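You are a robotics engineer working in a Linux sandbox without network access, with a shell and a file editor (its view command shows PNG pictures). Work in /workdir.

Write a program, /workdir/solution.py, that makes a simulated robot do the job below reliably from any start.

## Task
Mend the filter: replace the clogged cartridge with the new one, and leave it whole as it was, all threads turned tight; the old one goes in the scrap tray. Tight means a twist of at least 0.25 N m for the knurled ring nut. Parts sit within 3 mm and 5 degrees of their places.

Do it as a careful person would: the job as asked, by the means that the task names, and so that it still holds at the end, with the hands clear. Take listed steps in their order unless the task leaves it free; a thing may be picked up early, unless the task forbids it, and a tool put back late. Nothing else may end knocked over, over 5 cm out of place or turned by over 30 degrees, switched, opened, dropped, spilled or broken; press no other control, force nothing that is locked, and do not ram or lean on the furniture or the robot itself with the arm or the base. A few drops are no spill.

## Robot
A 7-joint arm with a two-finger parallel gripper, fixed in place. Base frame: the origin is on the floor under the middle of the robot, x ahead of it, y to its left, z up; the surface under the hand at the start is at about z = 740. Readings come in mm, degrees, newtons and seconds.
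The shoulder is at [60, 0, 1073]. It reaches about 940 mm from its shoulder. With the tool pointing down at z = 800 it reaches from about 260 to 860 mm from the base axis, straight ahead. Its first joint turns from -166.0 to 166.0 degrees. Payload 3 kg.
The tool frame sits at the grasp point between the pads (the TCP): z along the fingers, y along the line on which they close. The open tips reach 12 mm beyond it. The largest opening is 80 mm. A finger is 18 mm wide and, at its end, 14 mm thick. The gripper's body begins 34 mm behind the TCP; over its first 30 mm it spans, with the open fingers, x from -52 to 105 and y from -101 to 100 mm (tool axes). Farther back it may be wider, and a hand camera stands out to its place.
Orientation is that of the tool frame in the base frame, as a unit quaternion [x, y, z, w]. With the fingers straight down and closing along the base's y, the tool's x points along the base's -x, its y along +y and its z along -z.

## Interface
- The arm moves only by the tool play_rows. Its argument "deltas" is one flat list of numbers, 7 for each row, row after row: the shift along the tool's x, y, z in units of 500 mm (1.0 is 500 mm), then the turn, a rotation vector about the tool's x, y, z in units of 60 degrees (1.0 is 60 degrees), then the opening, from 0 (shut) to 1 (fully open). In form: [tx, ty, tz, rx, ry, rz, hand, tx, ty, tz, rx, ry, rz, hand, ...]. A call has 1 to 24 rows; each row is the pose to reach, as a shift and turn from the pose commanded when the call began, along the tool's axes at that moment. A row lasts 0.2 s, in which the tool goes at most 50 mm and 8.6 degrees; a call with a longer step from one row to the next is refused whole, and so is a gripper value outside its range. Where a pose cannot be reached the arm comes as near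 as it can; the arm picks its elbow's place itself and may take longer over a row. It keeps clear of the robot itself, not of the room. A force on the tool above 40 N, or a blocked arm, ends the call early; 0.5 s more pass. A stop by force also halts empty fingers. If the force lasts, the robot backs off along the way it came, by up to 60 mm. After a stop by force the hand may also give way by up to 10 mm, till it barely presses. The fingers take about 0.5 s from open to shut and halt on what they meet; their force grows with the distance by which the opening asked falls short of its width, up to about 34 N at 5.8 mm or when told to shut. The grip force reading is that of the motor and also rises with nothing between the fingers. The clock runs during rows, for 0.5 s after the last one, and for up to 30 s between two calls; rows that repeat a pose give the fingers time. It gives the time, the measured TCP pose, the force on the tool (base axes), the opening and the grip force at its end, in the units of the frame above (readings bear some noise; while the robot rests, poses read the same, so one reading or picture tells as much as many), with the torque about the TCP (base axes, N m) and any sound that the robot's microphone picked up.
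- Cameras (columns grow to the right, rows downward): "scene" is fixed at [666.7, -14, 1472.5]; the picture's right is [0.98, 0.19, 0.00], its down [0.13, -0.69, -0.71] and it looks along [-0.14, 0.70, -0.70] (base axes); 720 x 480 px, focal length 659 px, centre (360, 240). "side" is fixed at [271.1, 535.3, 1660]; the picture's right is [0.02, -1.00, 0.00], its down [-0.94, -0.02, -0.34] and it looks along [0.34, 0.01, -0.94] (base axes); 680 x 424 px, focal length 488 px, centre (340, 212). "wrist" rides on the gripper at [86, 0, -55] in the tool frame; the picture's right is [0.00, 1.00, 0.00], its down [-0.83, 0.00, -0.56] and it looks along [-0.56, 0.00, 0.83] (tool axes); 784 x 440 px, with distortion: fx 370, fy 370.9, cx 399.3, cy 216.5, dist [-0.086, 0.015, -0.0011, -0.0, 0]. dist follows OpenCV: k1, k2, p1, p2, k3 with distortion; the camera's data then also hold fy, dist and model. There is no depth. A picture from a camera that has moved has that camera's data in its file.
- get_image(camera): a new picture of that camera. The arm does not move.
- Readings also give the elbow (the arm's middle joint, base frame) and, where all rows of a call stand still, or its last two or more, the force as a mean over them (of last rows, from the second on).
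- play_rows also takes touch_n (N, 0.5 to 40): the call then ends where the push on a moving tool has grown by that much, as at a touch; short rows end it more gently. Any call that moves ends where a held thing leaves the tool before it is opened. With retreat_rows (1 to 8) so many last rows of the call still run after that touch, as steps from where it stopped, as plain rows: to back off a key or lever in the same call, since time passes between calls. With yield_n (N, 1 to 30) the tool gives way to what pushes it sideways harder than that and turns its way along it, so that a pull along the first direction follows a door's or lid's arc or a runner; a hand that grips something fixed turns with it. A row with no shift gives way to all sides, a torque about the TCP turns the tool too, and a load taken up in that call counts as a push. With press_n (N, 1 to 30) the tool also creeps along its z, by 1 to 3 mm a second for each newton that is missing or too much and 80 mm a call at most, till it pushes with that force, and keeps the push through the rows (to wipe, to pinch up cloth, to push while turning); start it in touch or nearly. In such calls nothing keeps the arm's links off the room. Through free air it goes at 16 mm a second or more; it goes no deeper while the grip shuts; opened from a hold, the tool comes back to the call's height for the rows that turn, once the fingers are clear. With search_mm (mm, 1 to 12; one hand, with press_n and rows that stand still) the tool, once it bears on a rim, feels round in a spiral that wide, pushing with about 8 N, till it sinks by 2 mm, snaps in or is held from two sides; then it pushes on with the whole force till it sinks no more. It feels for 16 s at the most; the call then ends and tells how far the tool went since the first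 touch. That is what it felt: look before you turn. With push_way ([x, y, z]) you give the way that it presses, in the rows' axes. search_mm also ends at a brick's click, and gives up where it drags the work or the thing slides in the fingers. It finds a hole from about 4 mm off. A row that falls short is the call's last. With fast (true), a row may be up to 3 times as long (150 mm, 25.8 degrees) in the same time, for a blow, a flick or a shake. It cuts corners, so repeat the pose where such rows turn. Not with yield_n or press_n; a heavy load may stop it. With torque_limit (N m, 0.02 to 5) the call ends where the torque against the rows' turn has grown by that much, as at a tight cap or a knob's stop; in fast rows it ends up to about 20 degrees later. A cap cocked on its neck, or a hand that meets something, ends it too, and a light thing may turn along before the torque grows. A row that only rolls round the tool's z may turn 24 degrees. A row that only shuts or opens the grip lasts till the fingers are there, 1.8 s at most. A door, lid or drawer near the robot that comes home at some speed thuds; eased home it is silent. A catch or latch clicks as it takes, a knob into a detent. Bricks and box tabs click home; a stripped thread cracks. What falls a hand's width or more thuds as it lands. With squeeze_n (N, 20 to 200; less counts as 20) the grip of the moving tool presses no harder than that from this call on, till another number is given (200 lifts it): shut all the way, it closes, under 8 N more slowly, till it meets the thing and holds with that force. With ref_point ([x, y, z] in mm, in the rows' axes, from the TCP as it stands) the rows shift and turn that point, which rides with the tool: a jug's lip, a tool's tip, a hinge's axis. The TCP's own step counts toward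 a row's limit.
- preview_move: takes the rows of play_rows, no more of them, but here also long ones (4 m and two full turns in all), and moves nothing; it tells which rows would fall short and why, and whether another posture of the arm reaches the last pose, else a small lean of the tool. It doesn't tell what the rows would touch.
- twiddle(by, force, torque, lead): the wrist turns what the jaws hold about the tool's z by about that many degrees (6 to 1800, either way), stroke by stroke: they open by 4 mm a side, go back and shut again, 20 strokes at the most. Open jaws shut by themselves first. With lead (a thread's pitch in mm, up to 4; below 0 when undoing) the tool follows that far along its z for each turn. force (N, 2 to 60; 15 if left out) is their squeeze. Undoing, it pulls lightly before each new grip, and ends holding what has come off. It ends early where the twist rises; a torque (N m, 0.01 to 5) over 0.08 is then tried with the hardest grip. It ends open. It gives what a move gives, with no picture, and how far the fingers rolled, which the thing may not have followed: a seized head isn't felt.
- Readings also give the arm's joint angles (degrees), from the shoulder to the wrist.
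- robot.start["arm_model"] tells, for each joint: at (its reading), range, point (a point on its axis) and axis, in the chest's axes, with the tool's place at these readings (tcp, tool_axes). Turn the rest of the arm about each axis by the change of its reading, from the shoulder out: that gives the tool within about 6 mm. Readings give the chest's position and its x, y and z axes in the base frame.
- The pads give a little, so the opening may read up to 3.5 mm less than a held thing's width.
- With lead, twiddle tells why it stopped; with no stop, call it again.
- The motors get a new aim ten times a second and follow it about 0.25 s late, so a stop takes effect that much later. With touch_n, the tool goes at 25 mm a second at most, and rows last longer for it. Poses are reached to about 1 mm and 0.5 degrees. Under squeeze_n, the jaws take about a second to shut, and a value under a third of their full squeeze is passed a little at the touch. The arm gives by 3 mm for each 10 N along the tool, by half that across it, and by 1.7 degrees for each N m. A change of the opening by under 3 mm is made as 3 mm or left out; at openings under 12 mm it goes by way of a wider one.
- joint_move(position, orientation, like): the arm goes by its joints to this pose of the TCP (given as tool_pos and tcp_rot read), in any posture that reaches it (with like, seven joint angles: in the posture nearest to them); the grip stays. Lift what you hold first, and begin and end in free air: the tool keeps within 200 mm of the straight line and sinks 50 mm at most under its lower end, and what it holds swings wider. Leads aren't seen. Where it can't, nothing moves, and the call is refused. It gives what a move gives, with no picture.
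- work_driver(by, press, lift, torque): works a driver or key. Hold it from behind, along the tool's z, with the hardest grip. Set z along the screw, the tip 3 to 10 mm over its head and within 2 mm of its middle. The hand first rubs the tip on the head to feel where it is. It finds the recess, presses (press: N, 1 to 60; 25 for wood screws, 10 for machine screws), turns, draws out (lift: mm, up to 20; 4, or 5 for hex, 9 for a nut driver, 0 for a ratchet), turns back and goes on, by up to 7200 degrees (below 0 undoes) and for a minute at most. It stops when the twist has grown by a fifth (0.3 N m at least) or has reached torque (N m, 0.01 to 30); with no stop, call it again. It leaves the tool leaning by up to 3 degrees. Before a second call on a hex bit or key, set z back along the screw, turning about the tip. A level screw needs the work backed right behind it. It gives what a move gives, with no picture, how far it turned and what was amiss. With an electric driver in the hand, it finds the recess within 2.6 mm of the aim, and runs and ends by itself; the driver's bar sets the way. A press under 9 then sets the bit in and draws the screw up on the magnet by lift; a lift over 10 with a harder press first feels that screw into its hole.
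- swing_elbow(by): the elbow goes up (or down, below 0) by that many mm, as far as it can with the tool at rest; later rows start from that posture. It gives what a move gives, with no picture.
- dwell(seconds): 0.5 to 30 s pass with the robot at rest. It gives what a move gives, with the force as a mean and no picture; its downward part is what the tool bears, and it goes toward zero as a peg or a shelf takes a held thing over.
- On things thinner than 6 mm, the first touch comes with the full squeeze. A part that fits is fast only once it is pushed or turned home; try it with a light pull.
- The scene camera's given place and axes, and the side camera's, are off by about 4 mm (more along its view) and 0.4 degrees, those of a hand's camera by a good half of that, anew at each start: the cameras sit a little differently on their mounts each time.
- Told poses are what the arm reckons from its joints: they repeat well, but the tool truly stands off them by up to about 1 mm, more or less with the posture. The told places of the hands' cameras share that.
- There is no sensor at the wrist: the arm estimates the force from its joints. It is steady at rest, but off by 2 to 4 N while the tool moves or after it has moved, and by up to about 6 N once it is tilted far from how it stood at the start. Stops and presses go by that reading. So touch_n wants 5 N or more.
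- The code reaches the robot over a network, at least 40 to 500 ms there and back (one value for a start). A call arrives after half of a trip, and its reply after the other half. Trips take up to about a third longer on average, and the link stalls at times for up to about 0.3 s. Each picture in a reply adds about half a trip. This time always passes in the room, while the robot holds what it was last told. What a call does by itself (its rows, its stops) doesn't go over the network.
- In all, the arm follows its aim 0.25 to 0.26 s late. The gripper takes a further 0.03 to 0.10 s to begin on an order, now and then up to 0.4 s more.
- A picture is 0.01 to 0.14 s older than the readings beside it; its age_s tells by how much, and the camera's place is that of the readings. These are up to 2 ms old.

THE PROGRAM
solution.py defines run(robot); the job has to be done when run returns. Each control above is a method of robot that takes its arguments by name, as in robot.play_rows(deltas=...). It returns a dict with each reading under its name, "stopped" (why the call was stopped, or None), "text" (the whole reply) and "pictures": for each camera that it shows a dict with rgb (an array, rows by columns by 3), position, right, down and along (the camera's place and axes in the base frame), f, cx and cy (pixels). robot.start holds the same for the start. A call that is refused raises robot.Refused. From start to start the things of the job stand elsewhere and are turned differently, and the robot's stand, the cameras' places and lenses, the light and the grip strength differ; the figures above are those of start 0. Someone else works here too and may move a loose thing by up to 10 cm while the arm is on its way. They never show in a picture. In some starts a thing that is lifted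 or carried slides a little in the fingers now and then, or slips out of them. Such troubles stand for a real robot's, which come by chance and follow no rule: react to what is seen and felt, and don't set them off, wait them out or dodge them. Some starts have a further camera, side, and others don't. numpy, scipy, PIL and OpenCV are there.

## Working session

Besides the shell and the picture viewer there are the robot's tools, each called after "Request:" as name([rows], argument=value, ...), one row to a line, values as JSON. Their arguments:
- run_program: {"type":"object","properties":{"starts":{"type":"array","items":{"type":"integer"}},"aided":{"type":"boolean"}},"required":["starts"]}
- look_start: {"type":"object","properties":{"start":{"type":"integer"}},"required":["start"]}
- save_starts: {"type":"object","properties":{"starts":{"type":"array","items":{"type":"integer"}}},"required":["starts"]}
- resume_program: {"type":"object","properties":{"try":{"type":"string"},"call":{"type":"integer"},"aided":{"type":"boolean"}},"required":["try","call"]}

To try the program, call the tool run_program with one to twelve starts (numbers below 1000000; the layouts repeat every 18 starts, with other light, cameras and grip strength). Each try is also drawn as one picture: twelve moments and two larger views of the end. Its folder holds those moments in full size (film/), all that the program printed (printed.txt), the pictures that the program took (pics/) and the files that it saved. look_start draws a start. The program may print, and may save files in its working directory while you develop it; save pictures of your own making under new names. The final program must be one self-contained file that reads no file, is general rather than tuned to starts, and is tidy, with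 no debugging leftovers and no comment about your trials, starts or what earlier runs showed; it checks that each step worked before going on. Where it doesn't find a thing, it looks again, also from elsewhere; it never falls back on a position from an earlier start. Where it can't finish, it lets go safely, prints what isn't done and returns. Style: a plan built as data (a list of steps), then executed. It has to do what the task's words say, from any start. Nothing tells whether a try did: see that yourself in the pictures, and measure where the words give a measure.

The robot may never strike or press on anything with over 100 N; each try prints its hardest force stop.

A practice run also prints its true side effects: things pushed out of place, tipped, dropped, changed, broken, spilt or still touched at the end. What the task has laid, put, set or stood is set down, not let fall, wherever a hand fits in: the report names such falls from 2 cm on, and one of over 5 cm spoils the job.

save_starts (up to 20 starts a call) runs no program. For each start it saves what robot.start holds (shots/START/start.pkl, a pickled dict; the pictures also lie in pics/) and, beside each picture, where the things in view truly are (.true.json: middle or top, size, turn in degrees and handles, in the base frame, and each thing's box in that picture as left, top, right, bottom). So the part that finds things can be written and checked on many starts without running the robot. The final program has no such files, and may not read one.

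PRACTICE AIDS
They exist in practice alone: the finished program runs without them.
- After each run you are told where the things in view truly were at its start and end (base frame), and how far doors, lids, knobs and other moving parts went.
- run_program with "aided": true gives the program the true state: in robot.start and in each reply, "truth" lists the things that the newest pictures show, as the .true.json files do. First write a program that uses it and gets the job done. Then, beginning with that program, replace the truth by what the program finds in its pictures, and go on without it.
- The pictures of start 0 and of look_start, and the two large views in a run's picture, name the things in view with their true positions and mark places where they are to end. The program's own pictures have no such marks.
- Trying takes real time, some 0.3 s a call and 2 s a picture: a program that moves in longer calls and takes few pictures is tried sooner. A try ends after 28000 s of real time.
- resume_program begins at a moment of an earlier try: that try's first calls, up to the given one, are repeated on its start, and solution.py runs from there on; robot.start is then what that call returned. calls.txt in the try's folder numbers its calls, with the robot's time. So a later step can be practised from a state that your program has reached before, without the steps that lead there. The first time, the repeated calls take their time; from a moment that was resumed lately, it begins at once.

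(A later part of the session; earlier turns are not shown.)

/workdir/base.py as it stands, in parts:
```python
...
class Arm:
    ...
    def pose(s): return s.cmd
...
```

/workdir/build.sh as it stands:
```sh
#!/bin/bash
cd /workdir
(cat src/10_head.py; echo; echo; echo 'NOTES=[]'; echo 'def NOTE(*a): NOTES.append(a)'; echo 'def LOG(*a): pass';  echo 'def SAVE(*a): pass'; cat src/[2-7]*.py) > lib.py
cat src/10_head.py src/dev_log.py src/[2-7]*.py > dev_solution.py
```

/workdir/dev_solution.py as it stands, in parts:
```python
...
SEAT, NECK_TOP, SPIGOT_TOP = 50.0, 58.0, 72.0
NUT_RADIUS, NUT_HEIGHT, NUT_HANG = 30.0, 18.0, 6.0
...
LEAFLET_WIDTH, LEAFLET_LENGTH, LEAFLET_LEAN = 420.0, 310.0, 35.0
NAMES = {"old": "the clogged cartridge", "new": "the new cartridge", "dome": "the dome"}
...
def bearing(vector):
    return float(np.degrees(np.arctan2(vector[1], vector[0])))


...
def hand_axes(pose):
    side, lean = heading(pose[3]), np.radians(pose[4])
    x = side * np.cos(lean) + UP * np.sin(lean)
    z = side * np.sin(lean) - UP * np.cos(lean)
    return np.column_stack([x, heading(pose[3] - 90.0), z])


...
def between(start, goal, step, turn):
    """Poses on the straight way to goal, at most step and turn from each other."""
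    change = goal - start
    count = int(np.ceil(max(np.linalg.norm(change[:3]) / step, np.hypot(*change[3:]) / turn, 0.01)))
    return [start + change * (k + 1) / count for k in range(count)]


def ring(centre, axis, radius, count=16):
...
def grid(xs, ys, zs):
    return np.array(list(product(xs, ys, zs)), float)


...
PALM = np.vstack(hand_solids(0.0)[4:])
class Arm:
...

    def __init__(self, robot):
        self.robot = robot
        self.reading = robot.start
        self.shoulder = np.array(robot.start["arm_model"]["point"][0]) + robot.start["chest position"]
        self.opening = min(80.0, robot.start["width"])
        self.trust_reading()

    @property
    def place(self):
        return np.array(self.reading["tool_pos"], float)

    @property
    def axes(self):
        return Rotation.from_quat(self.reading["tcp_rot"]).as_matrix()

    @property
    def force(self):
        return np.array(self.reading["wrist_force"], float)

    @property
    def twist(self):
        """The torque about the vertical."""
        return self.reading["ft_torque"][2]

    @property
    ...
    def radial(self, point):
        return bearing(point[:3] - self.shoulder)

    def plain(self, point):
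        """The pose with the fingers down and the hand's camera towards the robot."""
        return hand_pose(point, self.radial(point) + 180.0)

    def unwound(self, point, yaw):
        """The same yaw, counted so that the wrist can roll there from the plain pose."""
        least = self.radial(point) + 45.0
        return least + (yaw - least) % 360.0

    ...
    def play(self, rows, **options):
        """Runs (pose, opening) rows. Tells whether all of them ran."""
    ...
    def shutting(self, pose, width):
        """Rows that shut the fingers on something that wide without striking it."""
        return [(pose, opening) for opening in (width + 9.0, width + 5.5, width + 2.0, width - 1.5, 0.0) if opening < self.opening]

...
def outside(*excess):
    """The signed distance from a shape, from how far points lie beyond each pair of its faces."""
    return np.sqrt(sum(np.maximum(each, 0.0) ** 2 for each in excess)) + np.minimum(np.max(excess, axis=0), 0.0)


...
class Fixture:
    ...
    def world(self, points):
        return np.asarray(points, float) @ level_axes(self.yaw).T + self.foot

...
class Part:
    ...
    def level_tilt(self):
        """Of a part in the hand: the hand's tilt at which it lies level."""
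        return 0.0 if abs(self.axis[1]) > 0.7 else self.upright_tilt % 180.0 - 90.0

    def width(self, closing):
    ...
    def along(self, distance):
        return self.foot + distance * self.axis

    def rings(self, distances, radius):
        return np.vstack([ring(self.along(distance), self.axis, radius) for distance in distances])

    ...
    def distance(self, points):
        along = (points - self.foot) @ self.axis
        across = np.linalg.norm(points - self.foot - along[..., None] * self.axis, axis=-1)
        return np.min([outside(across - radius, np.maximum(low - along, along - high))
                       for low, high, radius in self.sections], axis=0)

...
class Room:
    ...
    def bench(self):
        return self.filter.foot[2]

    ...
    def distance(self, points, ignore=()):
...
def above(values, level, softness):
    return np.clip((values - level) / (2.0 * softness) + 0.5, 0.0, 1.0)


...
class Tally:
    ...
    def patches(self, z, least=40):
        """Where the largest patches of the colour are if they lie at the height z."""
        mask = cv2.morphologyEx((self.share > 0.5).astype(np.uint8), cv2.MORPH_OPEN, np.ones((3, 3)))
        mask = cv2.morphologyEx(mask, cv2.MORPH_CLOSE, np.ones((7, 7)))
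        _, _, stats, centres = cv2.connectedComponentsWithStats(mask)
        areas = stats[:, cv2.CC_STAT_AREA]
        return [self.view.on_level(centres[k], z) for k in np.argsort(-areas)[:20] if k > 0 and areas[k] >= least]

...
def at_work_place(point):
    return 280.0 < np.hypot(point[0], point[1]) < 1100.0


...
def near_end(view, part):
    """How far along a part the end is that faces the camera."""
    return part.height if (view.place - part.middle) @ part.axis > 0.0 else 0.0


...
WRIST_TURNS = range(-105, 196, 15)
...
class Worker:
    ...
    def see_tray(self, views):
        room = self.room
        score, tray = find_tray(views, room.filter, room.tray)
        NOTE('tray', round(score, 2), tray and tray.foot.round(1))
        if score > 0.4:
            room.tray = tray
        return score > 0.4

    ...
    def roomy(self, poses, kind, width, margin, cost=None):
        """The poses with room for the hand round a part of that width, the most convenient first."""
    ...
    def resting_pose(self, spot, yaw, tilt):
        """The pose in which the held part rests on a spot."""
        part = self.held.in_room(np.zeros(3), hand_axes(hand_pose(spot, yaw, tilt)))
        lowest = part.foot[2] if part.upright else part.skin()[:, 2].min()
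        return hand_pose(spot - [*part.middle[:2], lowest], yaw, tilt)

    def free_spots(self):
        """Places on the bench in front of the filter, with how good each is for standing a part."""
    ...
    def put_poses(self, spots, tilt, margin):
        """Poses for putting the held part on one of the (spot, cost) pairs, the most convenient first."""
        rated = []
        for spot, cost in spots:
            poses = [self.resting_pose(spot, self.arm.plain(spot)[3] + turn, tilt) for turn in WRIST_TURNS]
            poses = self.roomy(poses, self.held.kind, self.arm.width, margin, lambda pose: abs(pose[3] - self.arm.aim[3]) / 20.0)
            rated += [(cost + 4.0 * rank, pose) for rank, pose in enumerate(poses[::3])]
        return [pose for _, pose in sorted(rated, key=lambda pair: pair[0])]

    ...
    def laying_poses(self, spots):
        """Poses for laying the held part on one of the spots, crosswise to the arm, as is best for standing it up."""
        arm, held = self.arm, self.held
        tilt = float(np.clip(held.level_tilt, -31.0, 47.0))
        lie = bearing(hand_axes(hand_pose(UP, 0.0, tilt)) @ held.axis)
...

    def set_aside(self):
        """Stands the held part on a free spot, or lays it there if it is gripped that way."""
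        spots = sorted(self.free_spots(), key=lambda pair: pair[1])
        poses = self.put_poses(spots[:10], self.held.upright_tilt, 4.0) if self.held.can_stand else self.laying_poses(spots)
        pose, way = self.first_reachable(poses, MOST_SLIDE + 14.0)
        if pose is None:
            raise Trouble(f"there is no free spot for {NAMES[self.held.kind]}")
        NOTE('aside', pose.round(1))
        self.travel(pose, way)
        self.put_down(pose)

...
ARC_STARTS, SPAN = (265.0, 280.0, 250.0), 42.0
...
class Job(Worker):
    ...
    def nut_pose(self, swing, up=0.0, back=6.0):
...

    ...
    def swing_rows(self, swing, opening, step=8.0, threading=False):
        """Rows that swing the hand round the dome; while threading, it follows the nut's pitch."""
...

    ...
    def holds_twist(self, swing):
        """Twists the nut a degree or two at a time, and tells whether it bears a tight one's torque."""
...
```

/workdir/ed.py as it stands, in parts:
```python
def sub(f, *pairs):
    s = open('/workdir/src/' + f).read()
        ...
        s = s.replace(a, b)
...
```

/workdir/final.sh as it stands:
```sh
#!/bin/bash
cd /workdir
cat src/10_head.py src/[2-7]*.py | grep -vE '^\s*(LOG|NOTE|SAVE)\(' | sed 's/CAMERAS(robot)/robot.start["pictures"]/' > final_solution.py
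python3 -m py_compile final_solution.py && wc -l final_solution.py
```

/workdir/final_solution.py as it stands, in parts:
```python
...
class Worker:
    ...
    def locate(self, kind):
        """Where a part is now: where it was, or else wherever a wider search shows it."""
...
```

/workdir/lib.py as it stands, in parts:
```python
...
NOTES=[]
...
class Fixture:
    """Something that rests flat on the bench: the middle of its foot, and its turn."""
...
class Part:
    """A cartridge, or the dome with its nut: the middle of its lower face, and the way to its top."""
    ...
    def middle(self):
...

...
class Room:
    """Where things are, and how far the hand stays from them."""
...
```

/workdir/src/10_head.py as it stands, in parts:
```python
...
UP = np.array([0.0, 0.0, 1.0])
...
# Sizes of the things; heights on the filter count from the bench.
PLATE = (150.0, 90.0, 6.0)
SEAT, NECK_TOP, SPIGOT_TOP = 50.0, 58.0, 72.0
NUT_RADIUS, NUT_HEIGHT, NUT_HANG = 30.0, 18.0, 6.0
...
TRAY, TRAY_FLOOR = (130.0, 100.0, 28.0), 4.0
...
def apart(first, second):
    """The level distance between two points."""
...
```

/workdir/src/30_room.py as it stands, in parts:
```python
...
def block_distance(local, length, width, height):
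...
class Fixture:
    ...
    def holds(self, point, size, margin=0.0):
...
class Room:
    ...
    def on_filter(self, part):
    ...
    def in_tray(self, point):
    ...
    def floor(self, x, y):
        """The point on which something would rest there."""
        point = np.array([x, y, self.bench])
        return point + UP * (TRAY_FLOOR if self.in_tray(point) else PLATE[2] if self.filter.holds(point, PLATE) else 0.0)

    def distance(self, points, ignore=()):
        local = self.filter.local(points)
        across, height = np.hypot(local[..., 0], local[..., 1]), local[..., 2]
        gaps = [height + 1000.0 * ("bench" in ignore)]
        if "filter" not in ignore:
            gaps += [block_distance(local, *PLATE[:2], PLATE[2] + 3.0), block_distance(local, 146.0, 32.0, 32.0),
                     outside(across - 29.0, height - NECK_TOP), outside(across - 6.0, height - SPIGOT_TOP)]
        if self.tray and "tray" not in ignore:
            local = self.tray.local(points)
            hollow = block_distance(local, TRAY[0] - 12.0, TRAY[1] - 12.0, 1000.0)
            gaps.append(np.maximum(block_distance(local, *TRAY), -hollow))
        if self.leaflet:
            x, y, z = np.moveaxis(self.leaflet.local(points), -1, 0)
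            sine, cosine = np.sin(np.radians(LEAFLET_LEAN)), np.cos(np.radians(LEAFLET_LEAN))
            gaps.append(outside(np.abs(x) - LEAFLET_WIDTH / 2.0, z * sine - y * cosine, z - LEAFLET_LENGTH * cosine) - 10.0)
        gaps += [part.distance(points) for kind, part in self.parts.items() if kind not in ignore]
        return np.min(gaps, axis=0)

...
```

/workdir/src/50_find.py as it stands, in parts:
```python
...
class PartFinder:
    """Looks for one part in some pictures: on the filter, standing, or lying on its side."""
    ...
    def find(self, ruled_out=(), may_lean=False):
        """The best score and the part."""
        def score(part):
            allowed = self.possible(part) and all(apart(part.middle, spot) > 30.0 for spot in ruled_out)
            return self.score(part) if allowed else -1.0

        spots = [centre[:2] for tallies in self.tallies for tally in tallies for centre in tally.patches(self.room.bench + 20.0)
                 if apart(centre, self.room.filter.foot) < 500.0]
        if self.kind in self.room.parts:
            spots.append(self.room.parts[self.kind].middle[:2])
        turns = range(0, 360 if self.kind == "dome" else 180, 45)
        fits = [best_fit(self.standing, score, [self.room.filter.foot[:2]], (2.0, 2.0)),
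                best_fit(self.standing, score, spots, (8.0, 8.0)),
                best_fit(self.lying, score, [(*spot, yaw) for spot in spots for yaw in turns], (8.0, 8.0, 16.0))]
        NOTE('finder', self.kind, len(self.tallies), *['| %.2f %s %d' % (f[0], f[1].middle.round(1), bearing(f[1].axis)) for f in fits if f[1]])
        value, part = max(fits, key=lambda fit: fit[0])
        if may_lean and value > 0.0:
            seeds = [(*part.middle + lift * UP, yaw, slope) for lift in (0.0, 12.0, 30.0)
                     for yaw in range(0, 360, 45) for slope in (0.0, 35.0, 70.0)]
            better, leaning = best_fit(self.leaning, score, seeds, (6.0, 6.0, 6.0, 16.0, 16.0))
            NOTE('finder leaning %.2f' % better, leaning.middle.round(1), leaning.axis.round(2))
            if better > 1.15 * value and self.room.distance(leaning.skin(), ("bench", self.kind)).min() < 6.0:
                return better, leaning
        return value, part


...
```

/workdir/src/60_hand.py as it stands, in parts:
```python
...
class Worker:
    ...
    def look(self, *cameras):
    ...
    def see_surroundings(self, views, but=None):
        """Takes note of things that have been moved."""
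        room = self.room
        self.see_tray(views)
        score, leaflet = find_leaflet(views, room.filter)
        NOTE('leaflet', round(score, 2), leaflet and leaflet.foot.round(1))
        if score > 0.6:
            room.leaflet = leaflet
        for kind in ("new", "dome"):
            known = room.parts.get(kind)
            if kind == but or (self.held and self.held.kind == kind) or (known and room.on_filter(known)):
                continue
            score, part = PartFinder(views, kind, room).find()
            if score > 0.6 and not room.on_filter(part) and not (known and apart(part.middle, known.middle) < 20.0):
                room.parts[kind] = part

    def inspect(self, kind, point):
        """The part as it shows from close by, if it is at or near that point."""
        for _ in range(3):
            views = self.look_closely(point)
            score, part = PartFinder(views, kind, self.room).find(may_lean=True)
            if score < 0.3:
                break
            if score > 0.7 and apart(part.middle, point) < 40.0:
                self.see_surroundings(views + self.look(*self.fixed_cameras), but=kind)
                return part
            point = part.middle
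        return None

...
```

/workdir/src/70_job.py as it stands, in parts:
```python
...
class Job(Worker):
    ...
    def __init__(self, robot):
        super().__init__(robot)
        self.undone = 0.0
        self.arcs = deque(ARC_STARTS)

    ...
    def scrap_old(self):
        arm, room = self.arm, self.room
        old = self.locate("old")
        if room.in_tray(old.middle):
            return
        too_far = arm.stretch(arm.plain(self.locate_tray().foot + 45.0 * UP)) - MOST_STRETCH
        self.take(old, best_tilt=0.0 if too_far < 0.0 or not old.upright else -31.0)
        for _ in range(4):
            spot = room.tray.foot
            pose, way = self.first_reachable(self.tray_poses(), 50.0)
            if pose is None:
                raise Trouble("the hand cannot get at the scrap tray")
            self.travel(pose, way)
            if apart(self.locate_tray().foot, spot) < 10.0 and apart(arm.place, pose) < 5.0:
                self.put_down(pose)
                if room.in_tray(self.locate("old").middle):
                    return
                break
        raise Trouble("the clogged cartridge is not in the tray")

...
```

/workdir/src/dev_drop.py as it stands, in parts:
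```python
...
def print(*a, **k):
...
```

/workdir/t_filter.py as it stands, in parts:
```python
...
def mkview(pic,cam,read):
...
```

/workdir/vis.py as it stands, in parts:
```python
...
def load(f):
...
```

View /workdir/v/a.png

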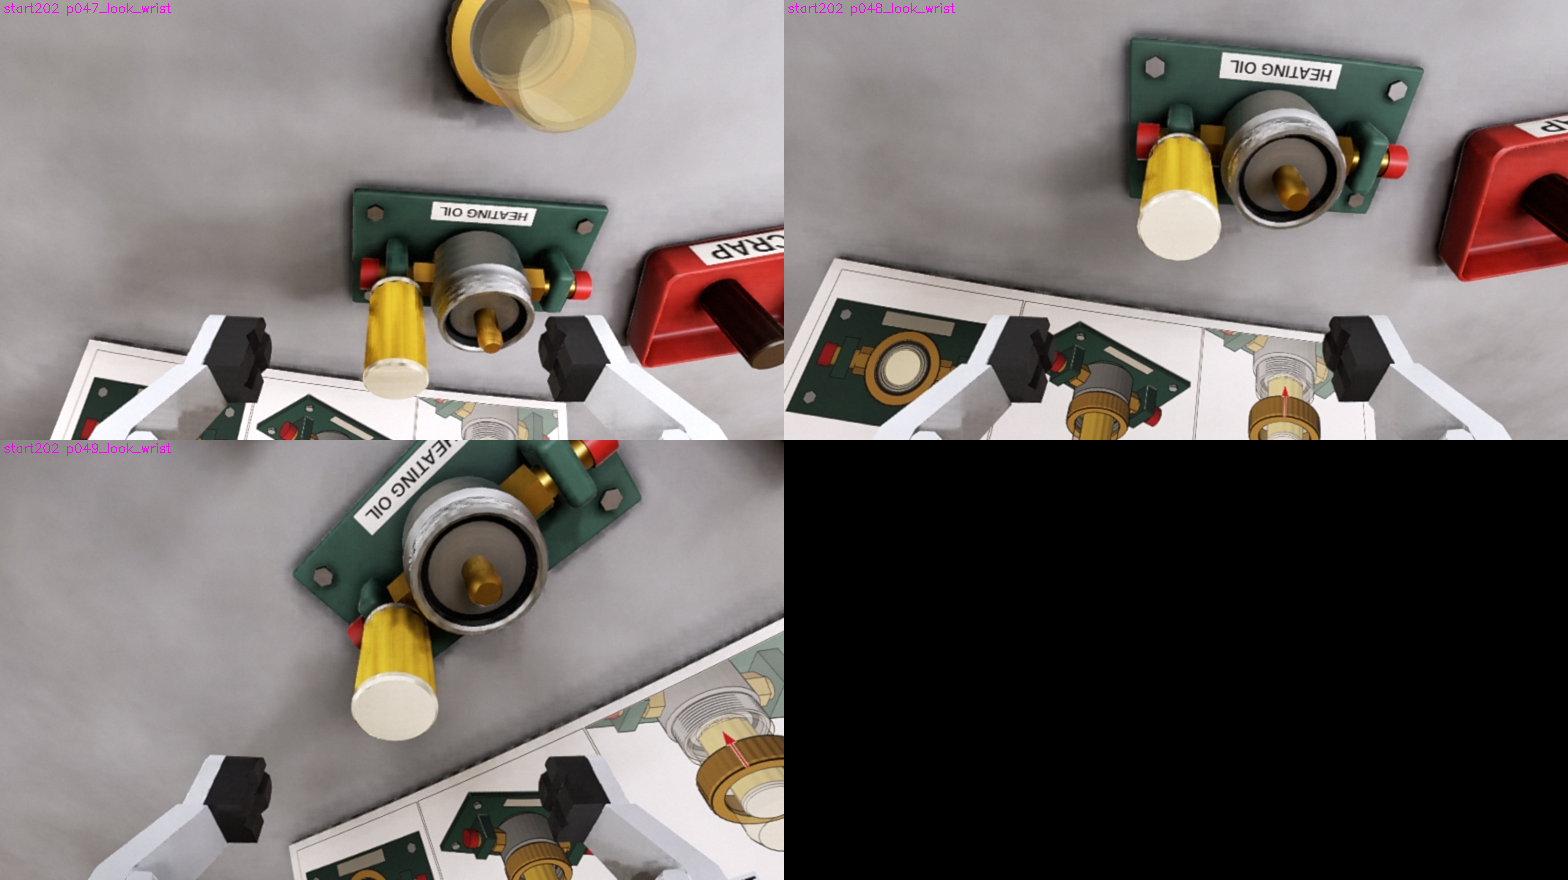

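```bash
cd /workdir && cat t_filter.py | head -40; cat ed.py; python3 - <<'E'
import sys; sys.path.insert(0,'/workdir')
from ed import sub
sub('10_head.py', 'PLATE = (150.0, 90.0, 6.0)\n', 'PLATE, PIPES = (150.0, 90.0, 6.0), (146.0, 32.0, 33.0)\n')
sub('30_room.py', '''        return point + UP * (TRAY_FLOOR if self.in_tray(point) else PLATE[2] if self.filter.holds(point, PLATE) else 0.0)
''', '''        heights = [size[2] for size in (PLATE, PIPES) if self.filter.holds(point, size)]
        return point + UP * max(heights, default=TRAY_FLOOR if self.in_tray(point) else 0.0)
''', 'block_distance(local, 146.0, 32.0, 32.0)', 'block_distance(local, *PIPES)')
sub('50_find.py', '''        spots = [centre[:2] for tallies in self.tallies for tally in tallies for centre in tally.patches(self.room.bench + 20.0)
                 if apart(centre, self.room.filter.foot) < 500.0]
''', '''        spots = [centre[:2] for tallies in self.tallies for tally, height in product(tallies, (20.0, 60.0))
                 for centre in tally.patches(self.room.bench + height) if apart(centre, self.room.filter.foot) < 500.0]
''')
sub('60_hand.py', '''            score, part = PartFinder(views, kind, room).find()
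            if score > 0.6 and not room.on_filter(part) and not (known and apart(part.middle, known.middle) < 20.0):
                room.parts[kind] = part
''', '''            finder = PartFinder(views, kind, room)
            score, part = finder.find()
            stayed = known and (apart(part.middle, known.middle) < 20.0 or finder.score(known) > 0.5 * score)
            if score > 0.6 and not stayed and not room.on_filter(part):
                room.parts[kind] = part
''', '''                self.see_surroundings(views + self.look(*self.fixed_cameras), but=kind)
''', '''                self.room.parts[kind] = part
                self.see_surroundings(views + self.look(*self.fixed_cameras), but=kind)
''')
E
```

```text
import sys,glob,time,pickle,numpy as np
from multiprocessing import Pool
import lib, data
from lib import *
class FakeRobot: pass
def arm_of(read):
    a=Arm.__new__(Arm); a.reading=read; a.shoulder=np.array([60.,0,1073]); return a
def mkview(pic,cam,read):
    so=arm_of(read).solids()
    return View(pic, so[:4] if cam=='wrist' else so)
def shot(s):
    d,th=data.start(s); out=[]
    T=th['filter dome']; c=np.array(T['centre'])
    for cams in (['wrist','scene','side'],['wrist','scene']):
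        views=[mkview(d['pictures'][k],k,d) for k in cams if k in d['pictures']]
        t=time.process_time(); sc,pl=find_whole_filter(views); t=time.process_time()-t
        out.append('%d cams sc %.2f err %5.1f yaw %4.0f t %.1f'%(len(views),sc,apart(pl.foot,c),(pl.yaw-T['yaw']+90)%180-90,t))
    return 'shot %2d '%s+' | '.join(out)
def runf(r):
    fs=sorted(glob.glob(r+'/p0*.pkl'))[:6]; D=[pickle.load(open(f,'rb')) for f in fs]
    T=[t for d in D for t in d['truth'] or [] if t['name']=='filter dome'][0]; c=np.array(T['centre'])
    views=[mkview(d['pic'],d['cam'],d['read']) for d in D]
    t=time.process_time(); sc,pl=find_whole_filter(views); t=time.process_time()-t
    tr=Fixture(np.array([c[0],c[1],740.]),T['yaw'])
    return '%s sc %.2f err %5.1f yaw %4.0f t %.1f'%(r,sc,apart(pl.foot,c),(pl.yaw-T['yaw']+90)%180-90,t)+' fresh %s truth %s'%(np.round(filter_matches(views[3:4])(pl),2),np.round(filter_matches(views[3:4])(tr),2))
if __name__=='__main__':
    with Pool(4) as p:
        for l in p.imap(shot,range(38)): print(l)
        for l in p.imap(runf,sorted(glob.glob('runs/01[5-9]_*'))): print(l)
def sub(f, *pairs):
    s = open('/workdir/src/' + f).read()
    for a, b in zip(pairs[::2], pairs[1::2]):
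        assert s.count(a) == 1, (s.count(a), a)
        s = s.replace(a, b)
    open('/workdir/src/' + f, 'w').write(s)
```

```bash
cd /workdir && ./build.sh && cat > t_202.py <<'E'
import pickle,glob,numpy as np,lib
from lib import *
from t_filter import mkview
def V(r,ns):
    out=[]
    for n in ns:
        d=pickle.load(open(glob.glob(f'{r}/p{n:03d}_*.pkl')[0],'rb')); out.append(mkview(d['pic'],d['cam'],d['read']))
    return out
room=Room(); room.filter=Fixture(np.array([640.,-50,740.3]),-90.)
room.parts={'dome':Part('dome',np.array([512.,-58,740.]))}
for ns in ([36,37],[38,39],[40,41,42],[43,44],[48,49]):
    lib.NOTES.clear()
    s,p=PartFinder(V('runs/026_start202',ns),'new',room).find(may_lean=len(ns)==2); print(ns,round(s,2),p.middle.round(1),p.axis.round(2))
E
python3 t_202.py; grep -E "^# (refined|felt)" runs/026_start202/log.txt; cat t_part.py | head -50
```

```text
[36, 37] 1.25 [644.3 -95.4 800.8] [0. 0. 1.]
[38, 39] 1.21 [643.6 -95.8 800.8] [0. 0. 1.]
[40, 41, 42] 0.85 [645.5 -98.1 800.8] [0. 0. 1.]
[43, 44] 1.19 [644.5 -94.8 800.8] [0. 0. 1.]
[48, 49] 1.25 [645.1 -95.9 800.8] [0. 0. 1.]
# refined [638.8 -49.5 737. ] 269.75
# felt [640.02 -50.05 740.3 ]
import sys,time,glob,pickle,numpy as np,types,data
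import lib
from lib import *
NM={'old':'clogged cartridge','new':'new cartridge','dome':'filter dome'}
def mkview(x):
    arm=Arm.__new__(Arm); arm.reading=x['read']; arm.shoulder=np.array([60,0,1073.])
    so=arm.solids()
    return View(x['pic'],so[:4] if x['cam']=='wrist' else so)
def mkroom(r,X):
    T={}
    for x in X:
        for t in x['truth']: T[t['name']]=t
    room=Room(); c={t['name']:t for t in pickle.load(open(r+'/p003_cal_wrist.pkl','rb'))['truth']}['filter dome']
    room.filter=Fixture(np.array([*c['centre'][:2],740.]),c['yaw'])
    A={t['name']:t for f in sorted(glob.glob(r+'/p00[1-5]*.pkl')) for t in pickle.load(open(f,'rb'))['truth']}
    c=A['oilf scrap']; room.tray=Fixture(np.array([*c['top'][:2],740.]),c['yaw'])
    c=A['leaflet']; room.leaflet=Fixture(np.array([*c['centre'][:2],740.])-96*heading(c['yaw']+90),c['yaw'])
    return room,T
if __name__=='__main__':
  for r in sorted(glob.glob('runs/011_*')):
    for tag,kind in (('survey','new'),('pick_new','new'),('put_new','new'),('put_dome','dome'),('pick_old','old'),('put_old','old')):
        fs=sorted(glob.glob(r+'/*_%s_*.pkl'%tag))[:2]
        if not fs: continue
        X=[pickle.load(open(f,'rb')) for f in fs]; room,T=mkroom(r,X)
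        if NM[kind] not in T: continue
        t=T[NM[kind]]; foot=np.array([*t['centre'][:2],t['foot_top_z'][0]])
        out='%s %-8s'%(r[14:],tag)
        for V in ([mkview(X[0])],[mkview(X[1])]):
            t0=time.time(); s,p=PartFinder(V,kind,room).find(); n=lib.NOTES[-1]
            out+=' | %s %s %s e%s'%(n[2][6:],n[4][4:],'U' if p.upright else 'L',(p.foot-foot).round().astype(int).tolist())
        print(out,'%.1fs'%(time.time()-t0))
```

```bash
cd /workdir && python3 - <<'E'
import sys; sys.path.insert(0,'/workdir')
from ed import sub
sub('70_job.py', '''        self.undone = 0.0
        self.arcs''', '''        self.undone, self.scrapped = 0.0, False
        self.arcs''', '''        if room.in_tray(old.middle):
            return
        too_far''', '''        if self.scrapped and room.in_tray(old.middle):
            return
        self.scrapped = False
        too_far''', '''                if room.in_tray(self.locate("old").middle):
                    return
''', '''                self.scrapped = True
                if room.in_tray(self.locate("old").middle):
                    return
''')
E
./final.sh; awk 'length>120{print FILENAME":"FNR": "length": "$0}' src/[1-7]*.py | grep -v "NOTE("
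cat > unused.py <<'E'
import ast,sys,re,collections
src=open(sys.argv[1]).read(); t=ast.parse(src)
words=collections.Counter(re.findall(r'[A-Za-z_]\w*',src))
for n in ast.walk(t):
    if isinstance(n,(ast.FunctionDef,ast.ClassDef)) and words[n.name]<2: print('unused def',n.name)
for n in t.body:
    if isinstance(n,(ast.Import,ast.ImportFrom)):
        for a in n.names:
            if words[a.asname or a.name]<2: print('unused import',a.name)
    if isinstance(n,ast.Assign):
        for m in ast.walk(n.targets[0]):
            if isinstance(m,ast.Name) and words[m.id]<2: print('unused const',m.id)
for f in ast.walk(t):
    if isinstance(f,ast.FunctionDef):
        st={m.id for m in ast.walk(f) if isinstance(m,ast.Name) and isinstance(m.ctx,ast.Store)}|{a.arg for a in f.args.args}
        ld={m.id for m in ast.walk(f) if isinstance(m,ast.Name) and isinstance(m.ctx,ast.Load)}
        u=st-ld-{'_','self'}
        if u: print(f.name,u)
E
python3 unused.py final_solution.py
```

```text
1524 final_solution.py
src/20_arm.py:9: 125:     root = np.vstack([grid((-10, 10), (reach + 4, reach + 15), [-6]), grid((-10, 10), (reach + 14, reach + 27), (-34, -22))])
src/20_arm.py:12: 135:     camera = np.vstack([grid([x], (-14, 0, 14), [z]) for x, z in ((96, -47), (103, -57), (110, -68), (89, -83), (73, -62), (84, -54))])
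src/20_arm.py:103: 132:         return [(pose, self.opening) for start, goal in zip([self.aim, *poses], poses) for pose in between(start, goal, step, turn)]
src/20_arm.py:145: 131:         return [(pose, opening) for opening in (width + 9.0, width + 5.5, width + 2.0, width - 1.5, 0.0) if opening < self.opening]
src/30_room.py:72: 121:         return abs(self.axis[1]) < 0.7 and abs(self.upright_tilt) < 70.0 and ((PALM - self.foot) @ self.axis).min() > 5.0
src/30_room.py:124: 121:         return part.upright and apart(part.foot, self.filter.foot) < 8.0 and part.foot[2] < self.bench + SPIGOT_TOP + 3.0
src/30_room.py:149: 124:             gaps.append(outside(np.abs(x) - LEAFLET_WIDTH / 2.0, z * sine - y * cosine, z - LEAFLET_LENGTH * cosine) - 10.0)
src/40_view.py:27: 125:     warm = above(1.0 / hue, 0.97, 0.03) * above(hue, 0.45, 0.05) * above(yellowness / np.maximum(1.0 - hue, 0.02), 0.9, 0.15)
src/50_find.py:50: 125:     spots = {(20.0 * round(centre[0] / 20.0), 20.0 * round(centre[1] / 20.0)) for centre in centres if at_work_place(centre)}
src/50_find.py:180: 121:     face = np.vstack([ring(part.along(near_end(view, part)), part.axis, radius) for radius in (1.0, 3.0, 5.0, 7.0, 9.0)])
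src/60_hand.py:266: 134:             points = [point + lift * UP for point in (part.middle, part.grip_point)[:2 if 0.0 in turns else 1] for lift in (3.0, 7.0)]
src/60_hand.py:267: 122:             yaws = [arm.unwound(part.middle, bearing(part.axis) + flip + turn) for flip in (0.0, 180.0) for turn in turns]
src/60_hand.py:275: 124:         self.held = held.centred(held.middle * [1, 0, 1], held.axis * ([0, 1, 0] if abs(held.axis[1]) > 0.7 else [1, 0, 1]))
src/60_hand.py:284: 121:             awkward = abs(pose[4] - best_tilt) + abs(pose[3] - self.arm.plain(pose)[3]) / 20.0 + 80.0 * abs(held.axis[1])
src/60_hand.py:286: 148:                 return awkward + (np.linalg.norm(held.grip_point) if held.can_stand else 150.0 + 3.0 * max(0.0, abs(held.level_tilt - 10.0) - 38.0))
src/60_hand.py:343: 130:             crowding = sum(max(0.0, 140.0 - apart(spot, part.middle)) for part in room.parts.values() if not room.on_filter(part))
src/60_hand.py:352: 129:             poses = self.roomy(poses, self.held.kind, self.arm.width, margin, lambda pose: abs(pose[3] - self.arm.aim[3]) / 20.0)
src/60_hand.py:381: 144:         poses = [self.resting_pose(spot, arm.unwound(spot, arm.radial(spot) + side - lie), tilt) for spot, _ in spots for side in (90.0, -90.0)]
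src/60_hand.py:382: 127:         return self.roomy(poses, held.kind, arm.width, 1.5, lambda pose: -min(self.room.distance(pose[:3], ("bench",)), 110.0))
src/60_hand.py:387: 124:         poses = self.put_poses(spots[:10], self.held.upright_tilt, 4.0) if self.held.can_stand else self.laying_poses(spots)
src/70_job.py:22: 121:         arm.move([raised(arm.aim, height - arm.aim[2]), arm.plain([point[0], point[1], height] * np.ones(3))], step=35.0)
src/70_job.py:132: 124:         rows = arm.shutting(self.nut_pose(start), 2.0 * NUT_RADIUS)[-4:] + self.swing_rows(swing, 0.0, step, threading=True)
src/70_job.py:160: 123:         points = np.vstack([skin @ hand_axes(pose).T + pose[:3] for pose in map(self.nut_pose, np.linspace(0.0, SPAN, 6))])
src/70_job.py:210: 121:                 if (not whole or self.undone < -60.0) and self.holds_twist(SPAN - 3.0) and self.holds_twist(SPAN - 10.0):
src/70_job.py:230: 145:         spots = [(self.room.tray.world([x, y, TRAY_FLOOR]), (abs(x) + abs(y)) / 3.0) for x, y in product((0.0, 22.0, -22.0), (0.0, 12.0, -12.0))]
unused def run
```

```bash
cd /workdir && python3 - <<'E'
import sys; sys.path.insert(0,'/workdir')
from ed import sub
sub('20_arm.py',
'''    root = np.vstack([grid((-10, 10), (reach + 4, reach + 15), [-6]), grid((-10, 10), (reach + 14, reach + 27), (-34, -22))])
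''','''    root = np.vstack([grid((-10, 10), (reach + 4, reach + 15), [-6]),
                      grid((-10, 10), (reach + 14, reach + 27), (-34, -22))])
''',
'''    camera = np.vstack([grid([x], (-14, 0, 14), [z]) for x, z in ((96, -47), (103, -57), (110, -68), (89, -83), (73, -62), (84, -54))])
''','''    camera = np.vstack([grid([x], (-14, 0, 14), [z])
                        for x, z in ((96, -47), (103, -57), (110, -68), (89, -83), (73, -62), (84, -54))])
''',
'''        return [(pose, self.opening) for start, goal in zip([self.aim, *poses], poses) for pose in between(start, goal, step, turn)]
''','''        legs = zip([self.aim, *poses], poses)
        return [(pose, self.opening) for start, goal in legs for pose in between(start, goal, step, turn)]
''',
'''        return [(pose, opening) for opening in (width + 9.0, width + 5.5, width + 2.0, width - 1.5, 0.0) if opening < self.opening]
''','''        openings = (width + 9.0, width + 5.5, width + 2.0, width - 1.5, 0.0)
        return [(pose, opening) for opening in openings if opening < self.opening]
''')
sub('30_room.py',
'''    @property
    def can_stand(self):
        """Of a part in the hand: whether the hand can stand it on the bench."""
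        return abs(self.axis[1]) < 0.7 and abs(self.upright_tilt) < 70.0 and ((PALM - self.foot) @ self.axis).min() > 5.0
''','''    @property
    def by_ends(self):
        """Of a part in the hand: whether the fingers are on its two ends."""
        return abs(self.axis[1]) > 0.7

    @property
    def can_stand(self):
        """Of a part in the hand: whether the hand can stand it on the bench."""
        return not self.by_ends and abs(self.upright_tilt) < 70.0 and ((PALM - self.foot) @ self.axis).min() > 5.0
''',
'''        return 0.0 if abs(self.axis[1]) > 0.7 else self.upright_tilt % 180.0 - 90.0
''','''        return 0.0 if self.by_ends else self.upright_tilt % 180.0 - 90.0
''',
'''        return part.upright and apart(part.foot, self.filter.foot) < 8.0 and part.foot[2] < self.bench + SPIGOT_TOP + 3.0
''','''        over_axis = part.upright and apart(part.foot, self.filter.foot) < 8.0
        return over_axis and part.foot[2] < self.bench + SPIGOT_TOP + 3.0
''',
'''            gaps.append(outside(np.abs(x) - LEAFLET_WIDTH / 2.0, z * sine - y * cosine, z - LEAFLET_LENGTH * cosine) - 10.0)
''','''            excess = np.abs(x) - LEAFLET_WIDTH / 2.0, z * sine - y * cosine, z - LEAFLET_LENGTH * cosine
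            gaps.append(outside(*excess) - 10.0)
''')
sub('40_view.py',
'''    warm = above(1.0 / hue, 0.97, 0.03) * above(hue, 0.45, 0.05) * above(yellowness / np.maximum(1.0 - hue, 0.02), 0.9, 0.15)
''','''    warm = above(1.0 / hue, 0.97, 0.03) * above(hue, 0.45, 0.05)
    warm *= above(yellowness / np.maximum(1.0 - hue, 0.02), 0.9, 0.15)
''')
sub('50_find.py',
'''    spots = {(20.0 * round(centre[0] / 20.0), 20.0 * round(centre[1] / 20.0)) for centre in centres if at_work_place(centre)}
''','''    spots = {tuple(20.0 * np.round(centre[:2] / 20.0)) for centre in centres if at_work_place(centre)}
''',
'''    face = np.vstack([ring(part.along(near_end(view, part)), part.axis, radius) for radius in (1.0, 3.0, 5.0, 7.0, 9.0)])
''','''    face = np.vstack([part.rings([near_end(view, part)], radius) for radius in (1.0, 3.0, 5.0, 7.0, 9.0)])
''')
sub('60_hand.py',
'''            points = [point + lift * UP for point in (part.middle, part.grip_point)[:2 if 0.0 in turns else 1] for lift in (3.0, 7.0)]
            yaws = [arm.unwound(part.middle, bearing(part.axis) + flip + turn) for flip in (0.0, 180.0) for turn in turns]
''','''            places = [part.middle, part.grip_point] if 0.0 in turns else [part.middle]
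            points = [place + lift * UP for place, lift in product(places, (3.0, 7.0))]
            yaws = [arm.unwound(part.middle, bearing(part.axis) + flip + turn)
                    for flip, turn in product((0.0, 180.0), turns)]
''',
'''held.axis * ([0, 1, 0] if abs(held.axis[1]) > 0.7 else [1, 0, 1]))''','''held.axis * ([0, 1, 0] if held.by_ends else [1, 0, 1]))''',
'''            awkward = abs(pose[4] - best_tilt) + abs(pose[3] - self.arm.plain(pose)[3]) / 20.0 + 80.0 * abs(held.axis[1])
            if to_stand:
                return awkward + (np.linalg.norm(held.grip_point) if held.can_stand else 150.0 + 3.0 * max(0.0, abs(held.level_tilt - 10.0) - 38.0))
            return awkward + np.linalg.norm(held.middle) * (0.0 if part.upright else 1.5)
''','''            roll = abs(pose[3] - self.arm.plain(pose)[3])
            awkward = abs(pose[4] - best_tilt) + roll / 20.0 + 80.0 * abs(held.axis[1])
            if not to_stand:
                return awkward + np.linalg.norm(held.middle) * (0.0 if part.upright else 1.5)
            if held.can_stand:
                return awkward + np.linalg.norm(held.grip_point)
            return awkward + 150.0 + 3.0 * max(0.0, abs(held.level_tilt - 10.0) - 38.0)
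''',
'''        room = self.room
        for across, ahead in product(np.arange(-200.0, 201.0, 25.0), (-105.0, -130.0, -155.0)):''','''        room = self.room
        loose = [part for part in room.parts.values() if not room.on_filter(part)]
        for across, ahead in product(np.arange(-200.0, 201.0, 25.0), (-105.0, -130.0, -155.0)):''',
'''for part in room.parts.values() if not room.on_filter(part))
            if gap''','''for part in loose)
            if gap''',
'''        rated = []
        for spot, cost in spots:
            poses = [self.resting_pose(spot, self.arm.plain(spot)[3] + turn, tilt) for turn in WRIST_TURNS]
            poses = self.roomy(poses, self.held.kind, self.arm.width, margin, lambda pose: abs(pose[3] - self.arm.aim[3]) / 20.0)
''','''        arm, rated = self.arm, []
        for spot, cost in spots:
            poses = [self.resting_pose(spot, arm.plain(spot)[3] + turn, tilt) for turn in WRIST_TURNS]
            poses = self.roomy(poses, self.held.kind, arm.width, margin, lambda pose: abs(pose[3] - arm.aim[3]) / 20.0)
''',
'''        poses = [self.resting_pose(spot, arm.unwound(spot, arm.radial(spot) + side - lie), tilt) for spot, _ in spots for side in (90.0, -90.0)]
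        return self.roomy(poses, held.kind, arm.width, 1.5, lambda pose: -min(self.room.distance(pose[:3], ("bench",)), 110.0))
''','''        poses = [self.resting_pose(spot, arm.unwound(spot, arm.radial(spot) + side - lie), tilt)
                 for spot, _ in spots for side in (90.0, -90.0)]
        return self.roomy(poses, held.kind, arm.width, 1.5,
                          lambda pose: -min(self.room.distance(pose[:3], ("bench",)), 110.0))
''',
'''        spots = sorted(self.free_spots(), key=lambda pair: pair[1])
        poses = self.put_poses(spots[:10], self.held.upright_tilt, 4.0) if self.held.can_stand else self.laying_poses(spots)
''','''        held, spots = self.held, sorted(self.free_spots(), key=lambda pair: pair[1])
        poses = self.put_poses(spots[:10], held.upright_tilt, 4.0) if held.can_stand else self.laying_poses(spots)
''', '''there is no free spot for {NAMES[self.held.kind]}''', '''there is no free spot for {NAMES[held.kind]}''')
sub('70_job.py',
'''arm.plain([point[0], point[1], height] * np.ones(3))], step=35.0)''','''arm.plain(np.append(point[:2], height))], step=35.0)''',
'''        rows = arm.shutting(self.nut_pose(start), 2.0 * NUT_RADIUS)[-4:] + self.swing_rows(swing, 0.0, step, threading=True)
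        whole = arm.play(rows, **options)
''','''        shutting = arm.shutting(self.nut_pose(start), 2.0 * NUT_RADIUS)[-4:]
        whole = arm.play(shutting + self.swing_rows(swing, 0.0, step, threading=True), **options)
''',
'''        points = np.vstack([skin @ hand_axes(pose).T + pose[:3] for pose in map(self.nut_pose, np.linspace(0.0, SPAN, 6))])
''','''        poses = [self.nut_pose(swing) for swing in np.linspace(0.0, SPAN, 6)]
        points = np.vstack([skin @ hand_axes(pose).T + pose[:3] for pose in poses])
''',
'''                if (not whole or self.undone < -60.0) and self.holds_twist(SPAN - 3.0) and self.holds_twist(SPAN - 10.0):
''','''                seems_home = not whole or self.undone < -60.0
                if seems_home and self.holds_twist(SPAN - 3.0) and self.holds_twist(SPAN - 10.0):
''',
'''        spots = [(self.room.tray.world([x, y, TRAY_FLOOR]), (abs(x) + abs(y)) / 3.0) for x, y in product((0.0, 22.0, -22.0), (0.0, 12.0, -12.0))]
''','''        spots = [(self.room.tray.world([x, y, TRAY_FLOOR]), (abs(x) + abs(y)) / 3.0)
                 for x, y in product((0.0, 22.0, -22.0), (0.0, 12.0, -12.0))]
''')
E
./final.sh; awk 'length>120{print FILENAME":"FNR": "length": "$0}' final_solution.py; python3 unused.py final_solution.py; ./build.sh; python3 t_202.py
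sed "s/^    return list(robot.start\['pictures'\]).*/    return ['wrist', 'scene']/" dev_solution.py > solution.py; grep -A1 "^def CAMERAS" solution.py
```

```text
1547 final_solution.py
unused def run
[36, 37] 1.25 [644.3 -95.4 800.8] [0. 0. 1.]
[38, 39] 1.21 [643.6 -95.8 800.8] [0. 0. 1.]
[40, 41, 42] 0.85 [645.5 -98.1 800.8] [0. 0. 1.]
[43, 44] 1.19 [644.5 -94.8 800.8] [0. 0. 1.]
[48, 49] 1.25 [645.1 -95.9 800.8] [0. 0. 1.]
def CAMERAS(robot):
    return ['wrist', 'scene']
```

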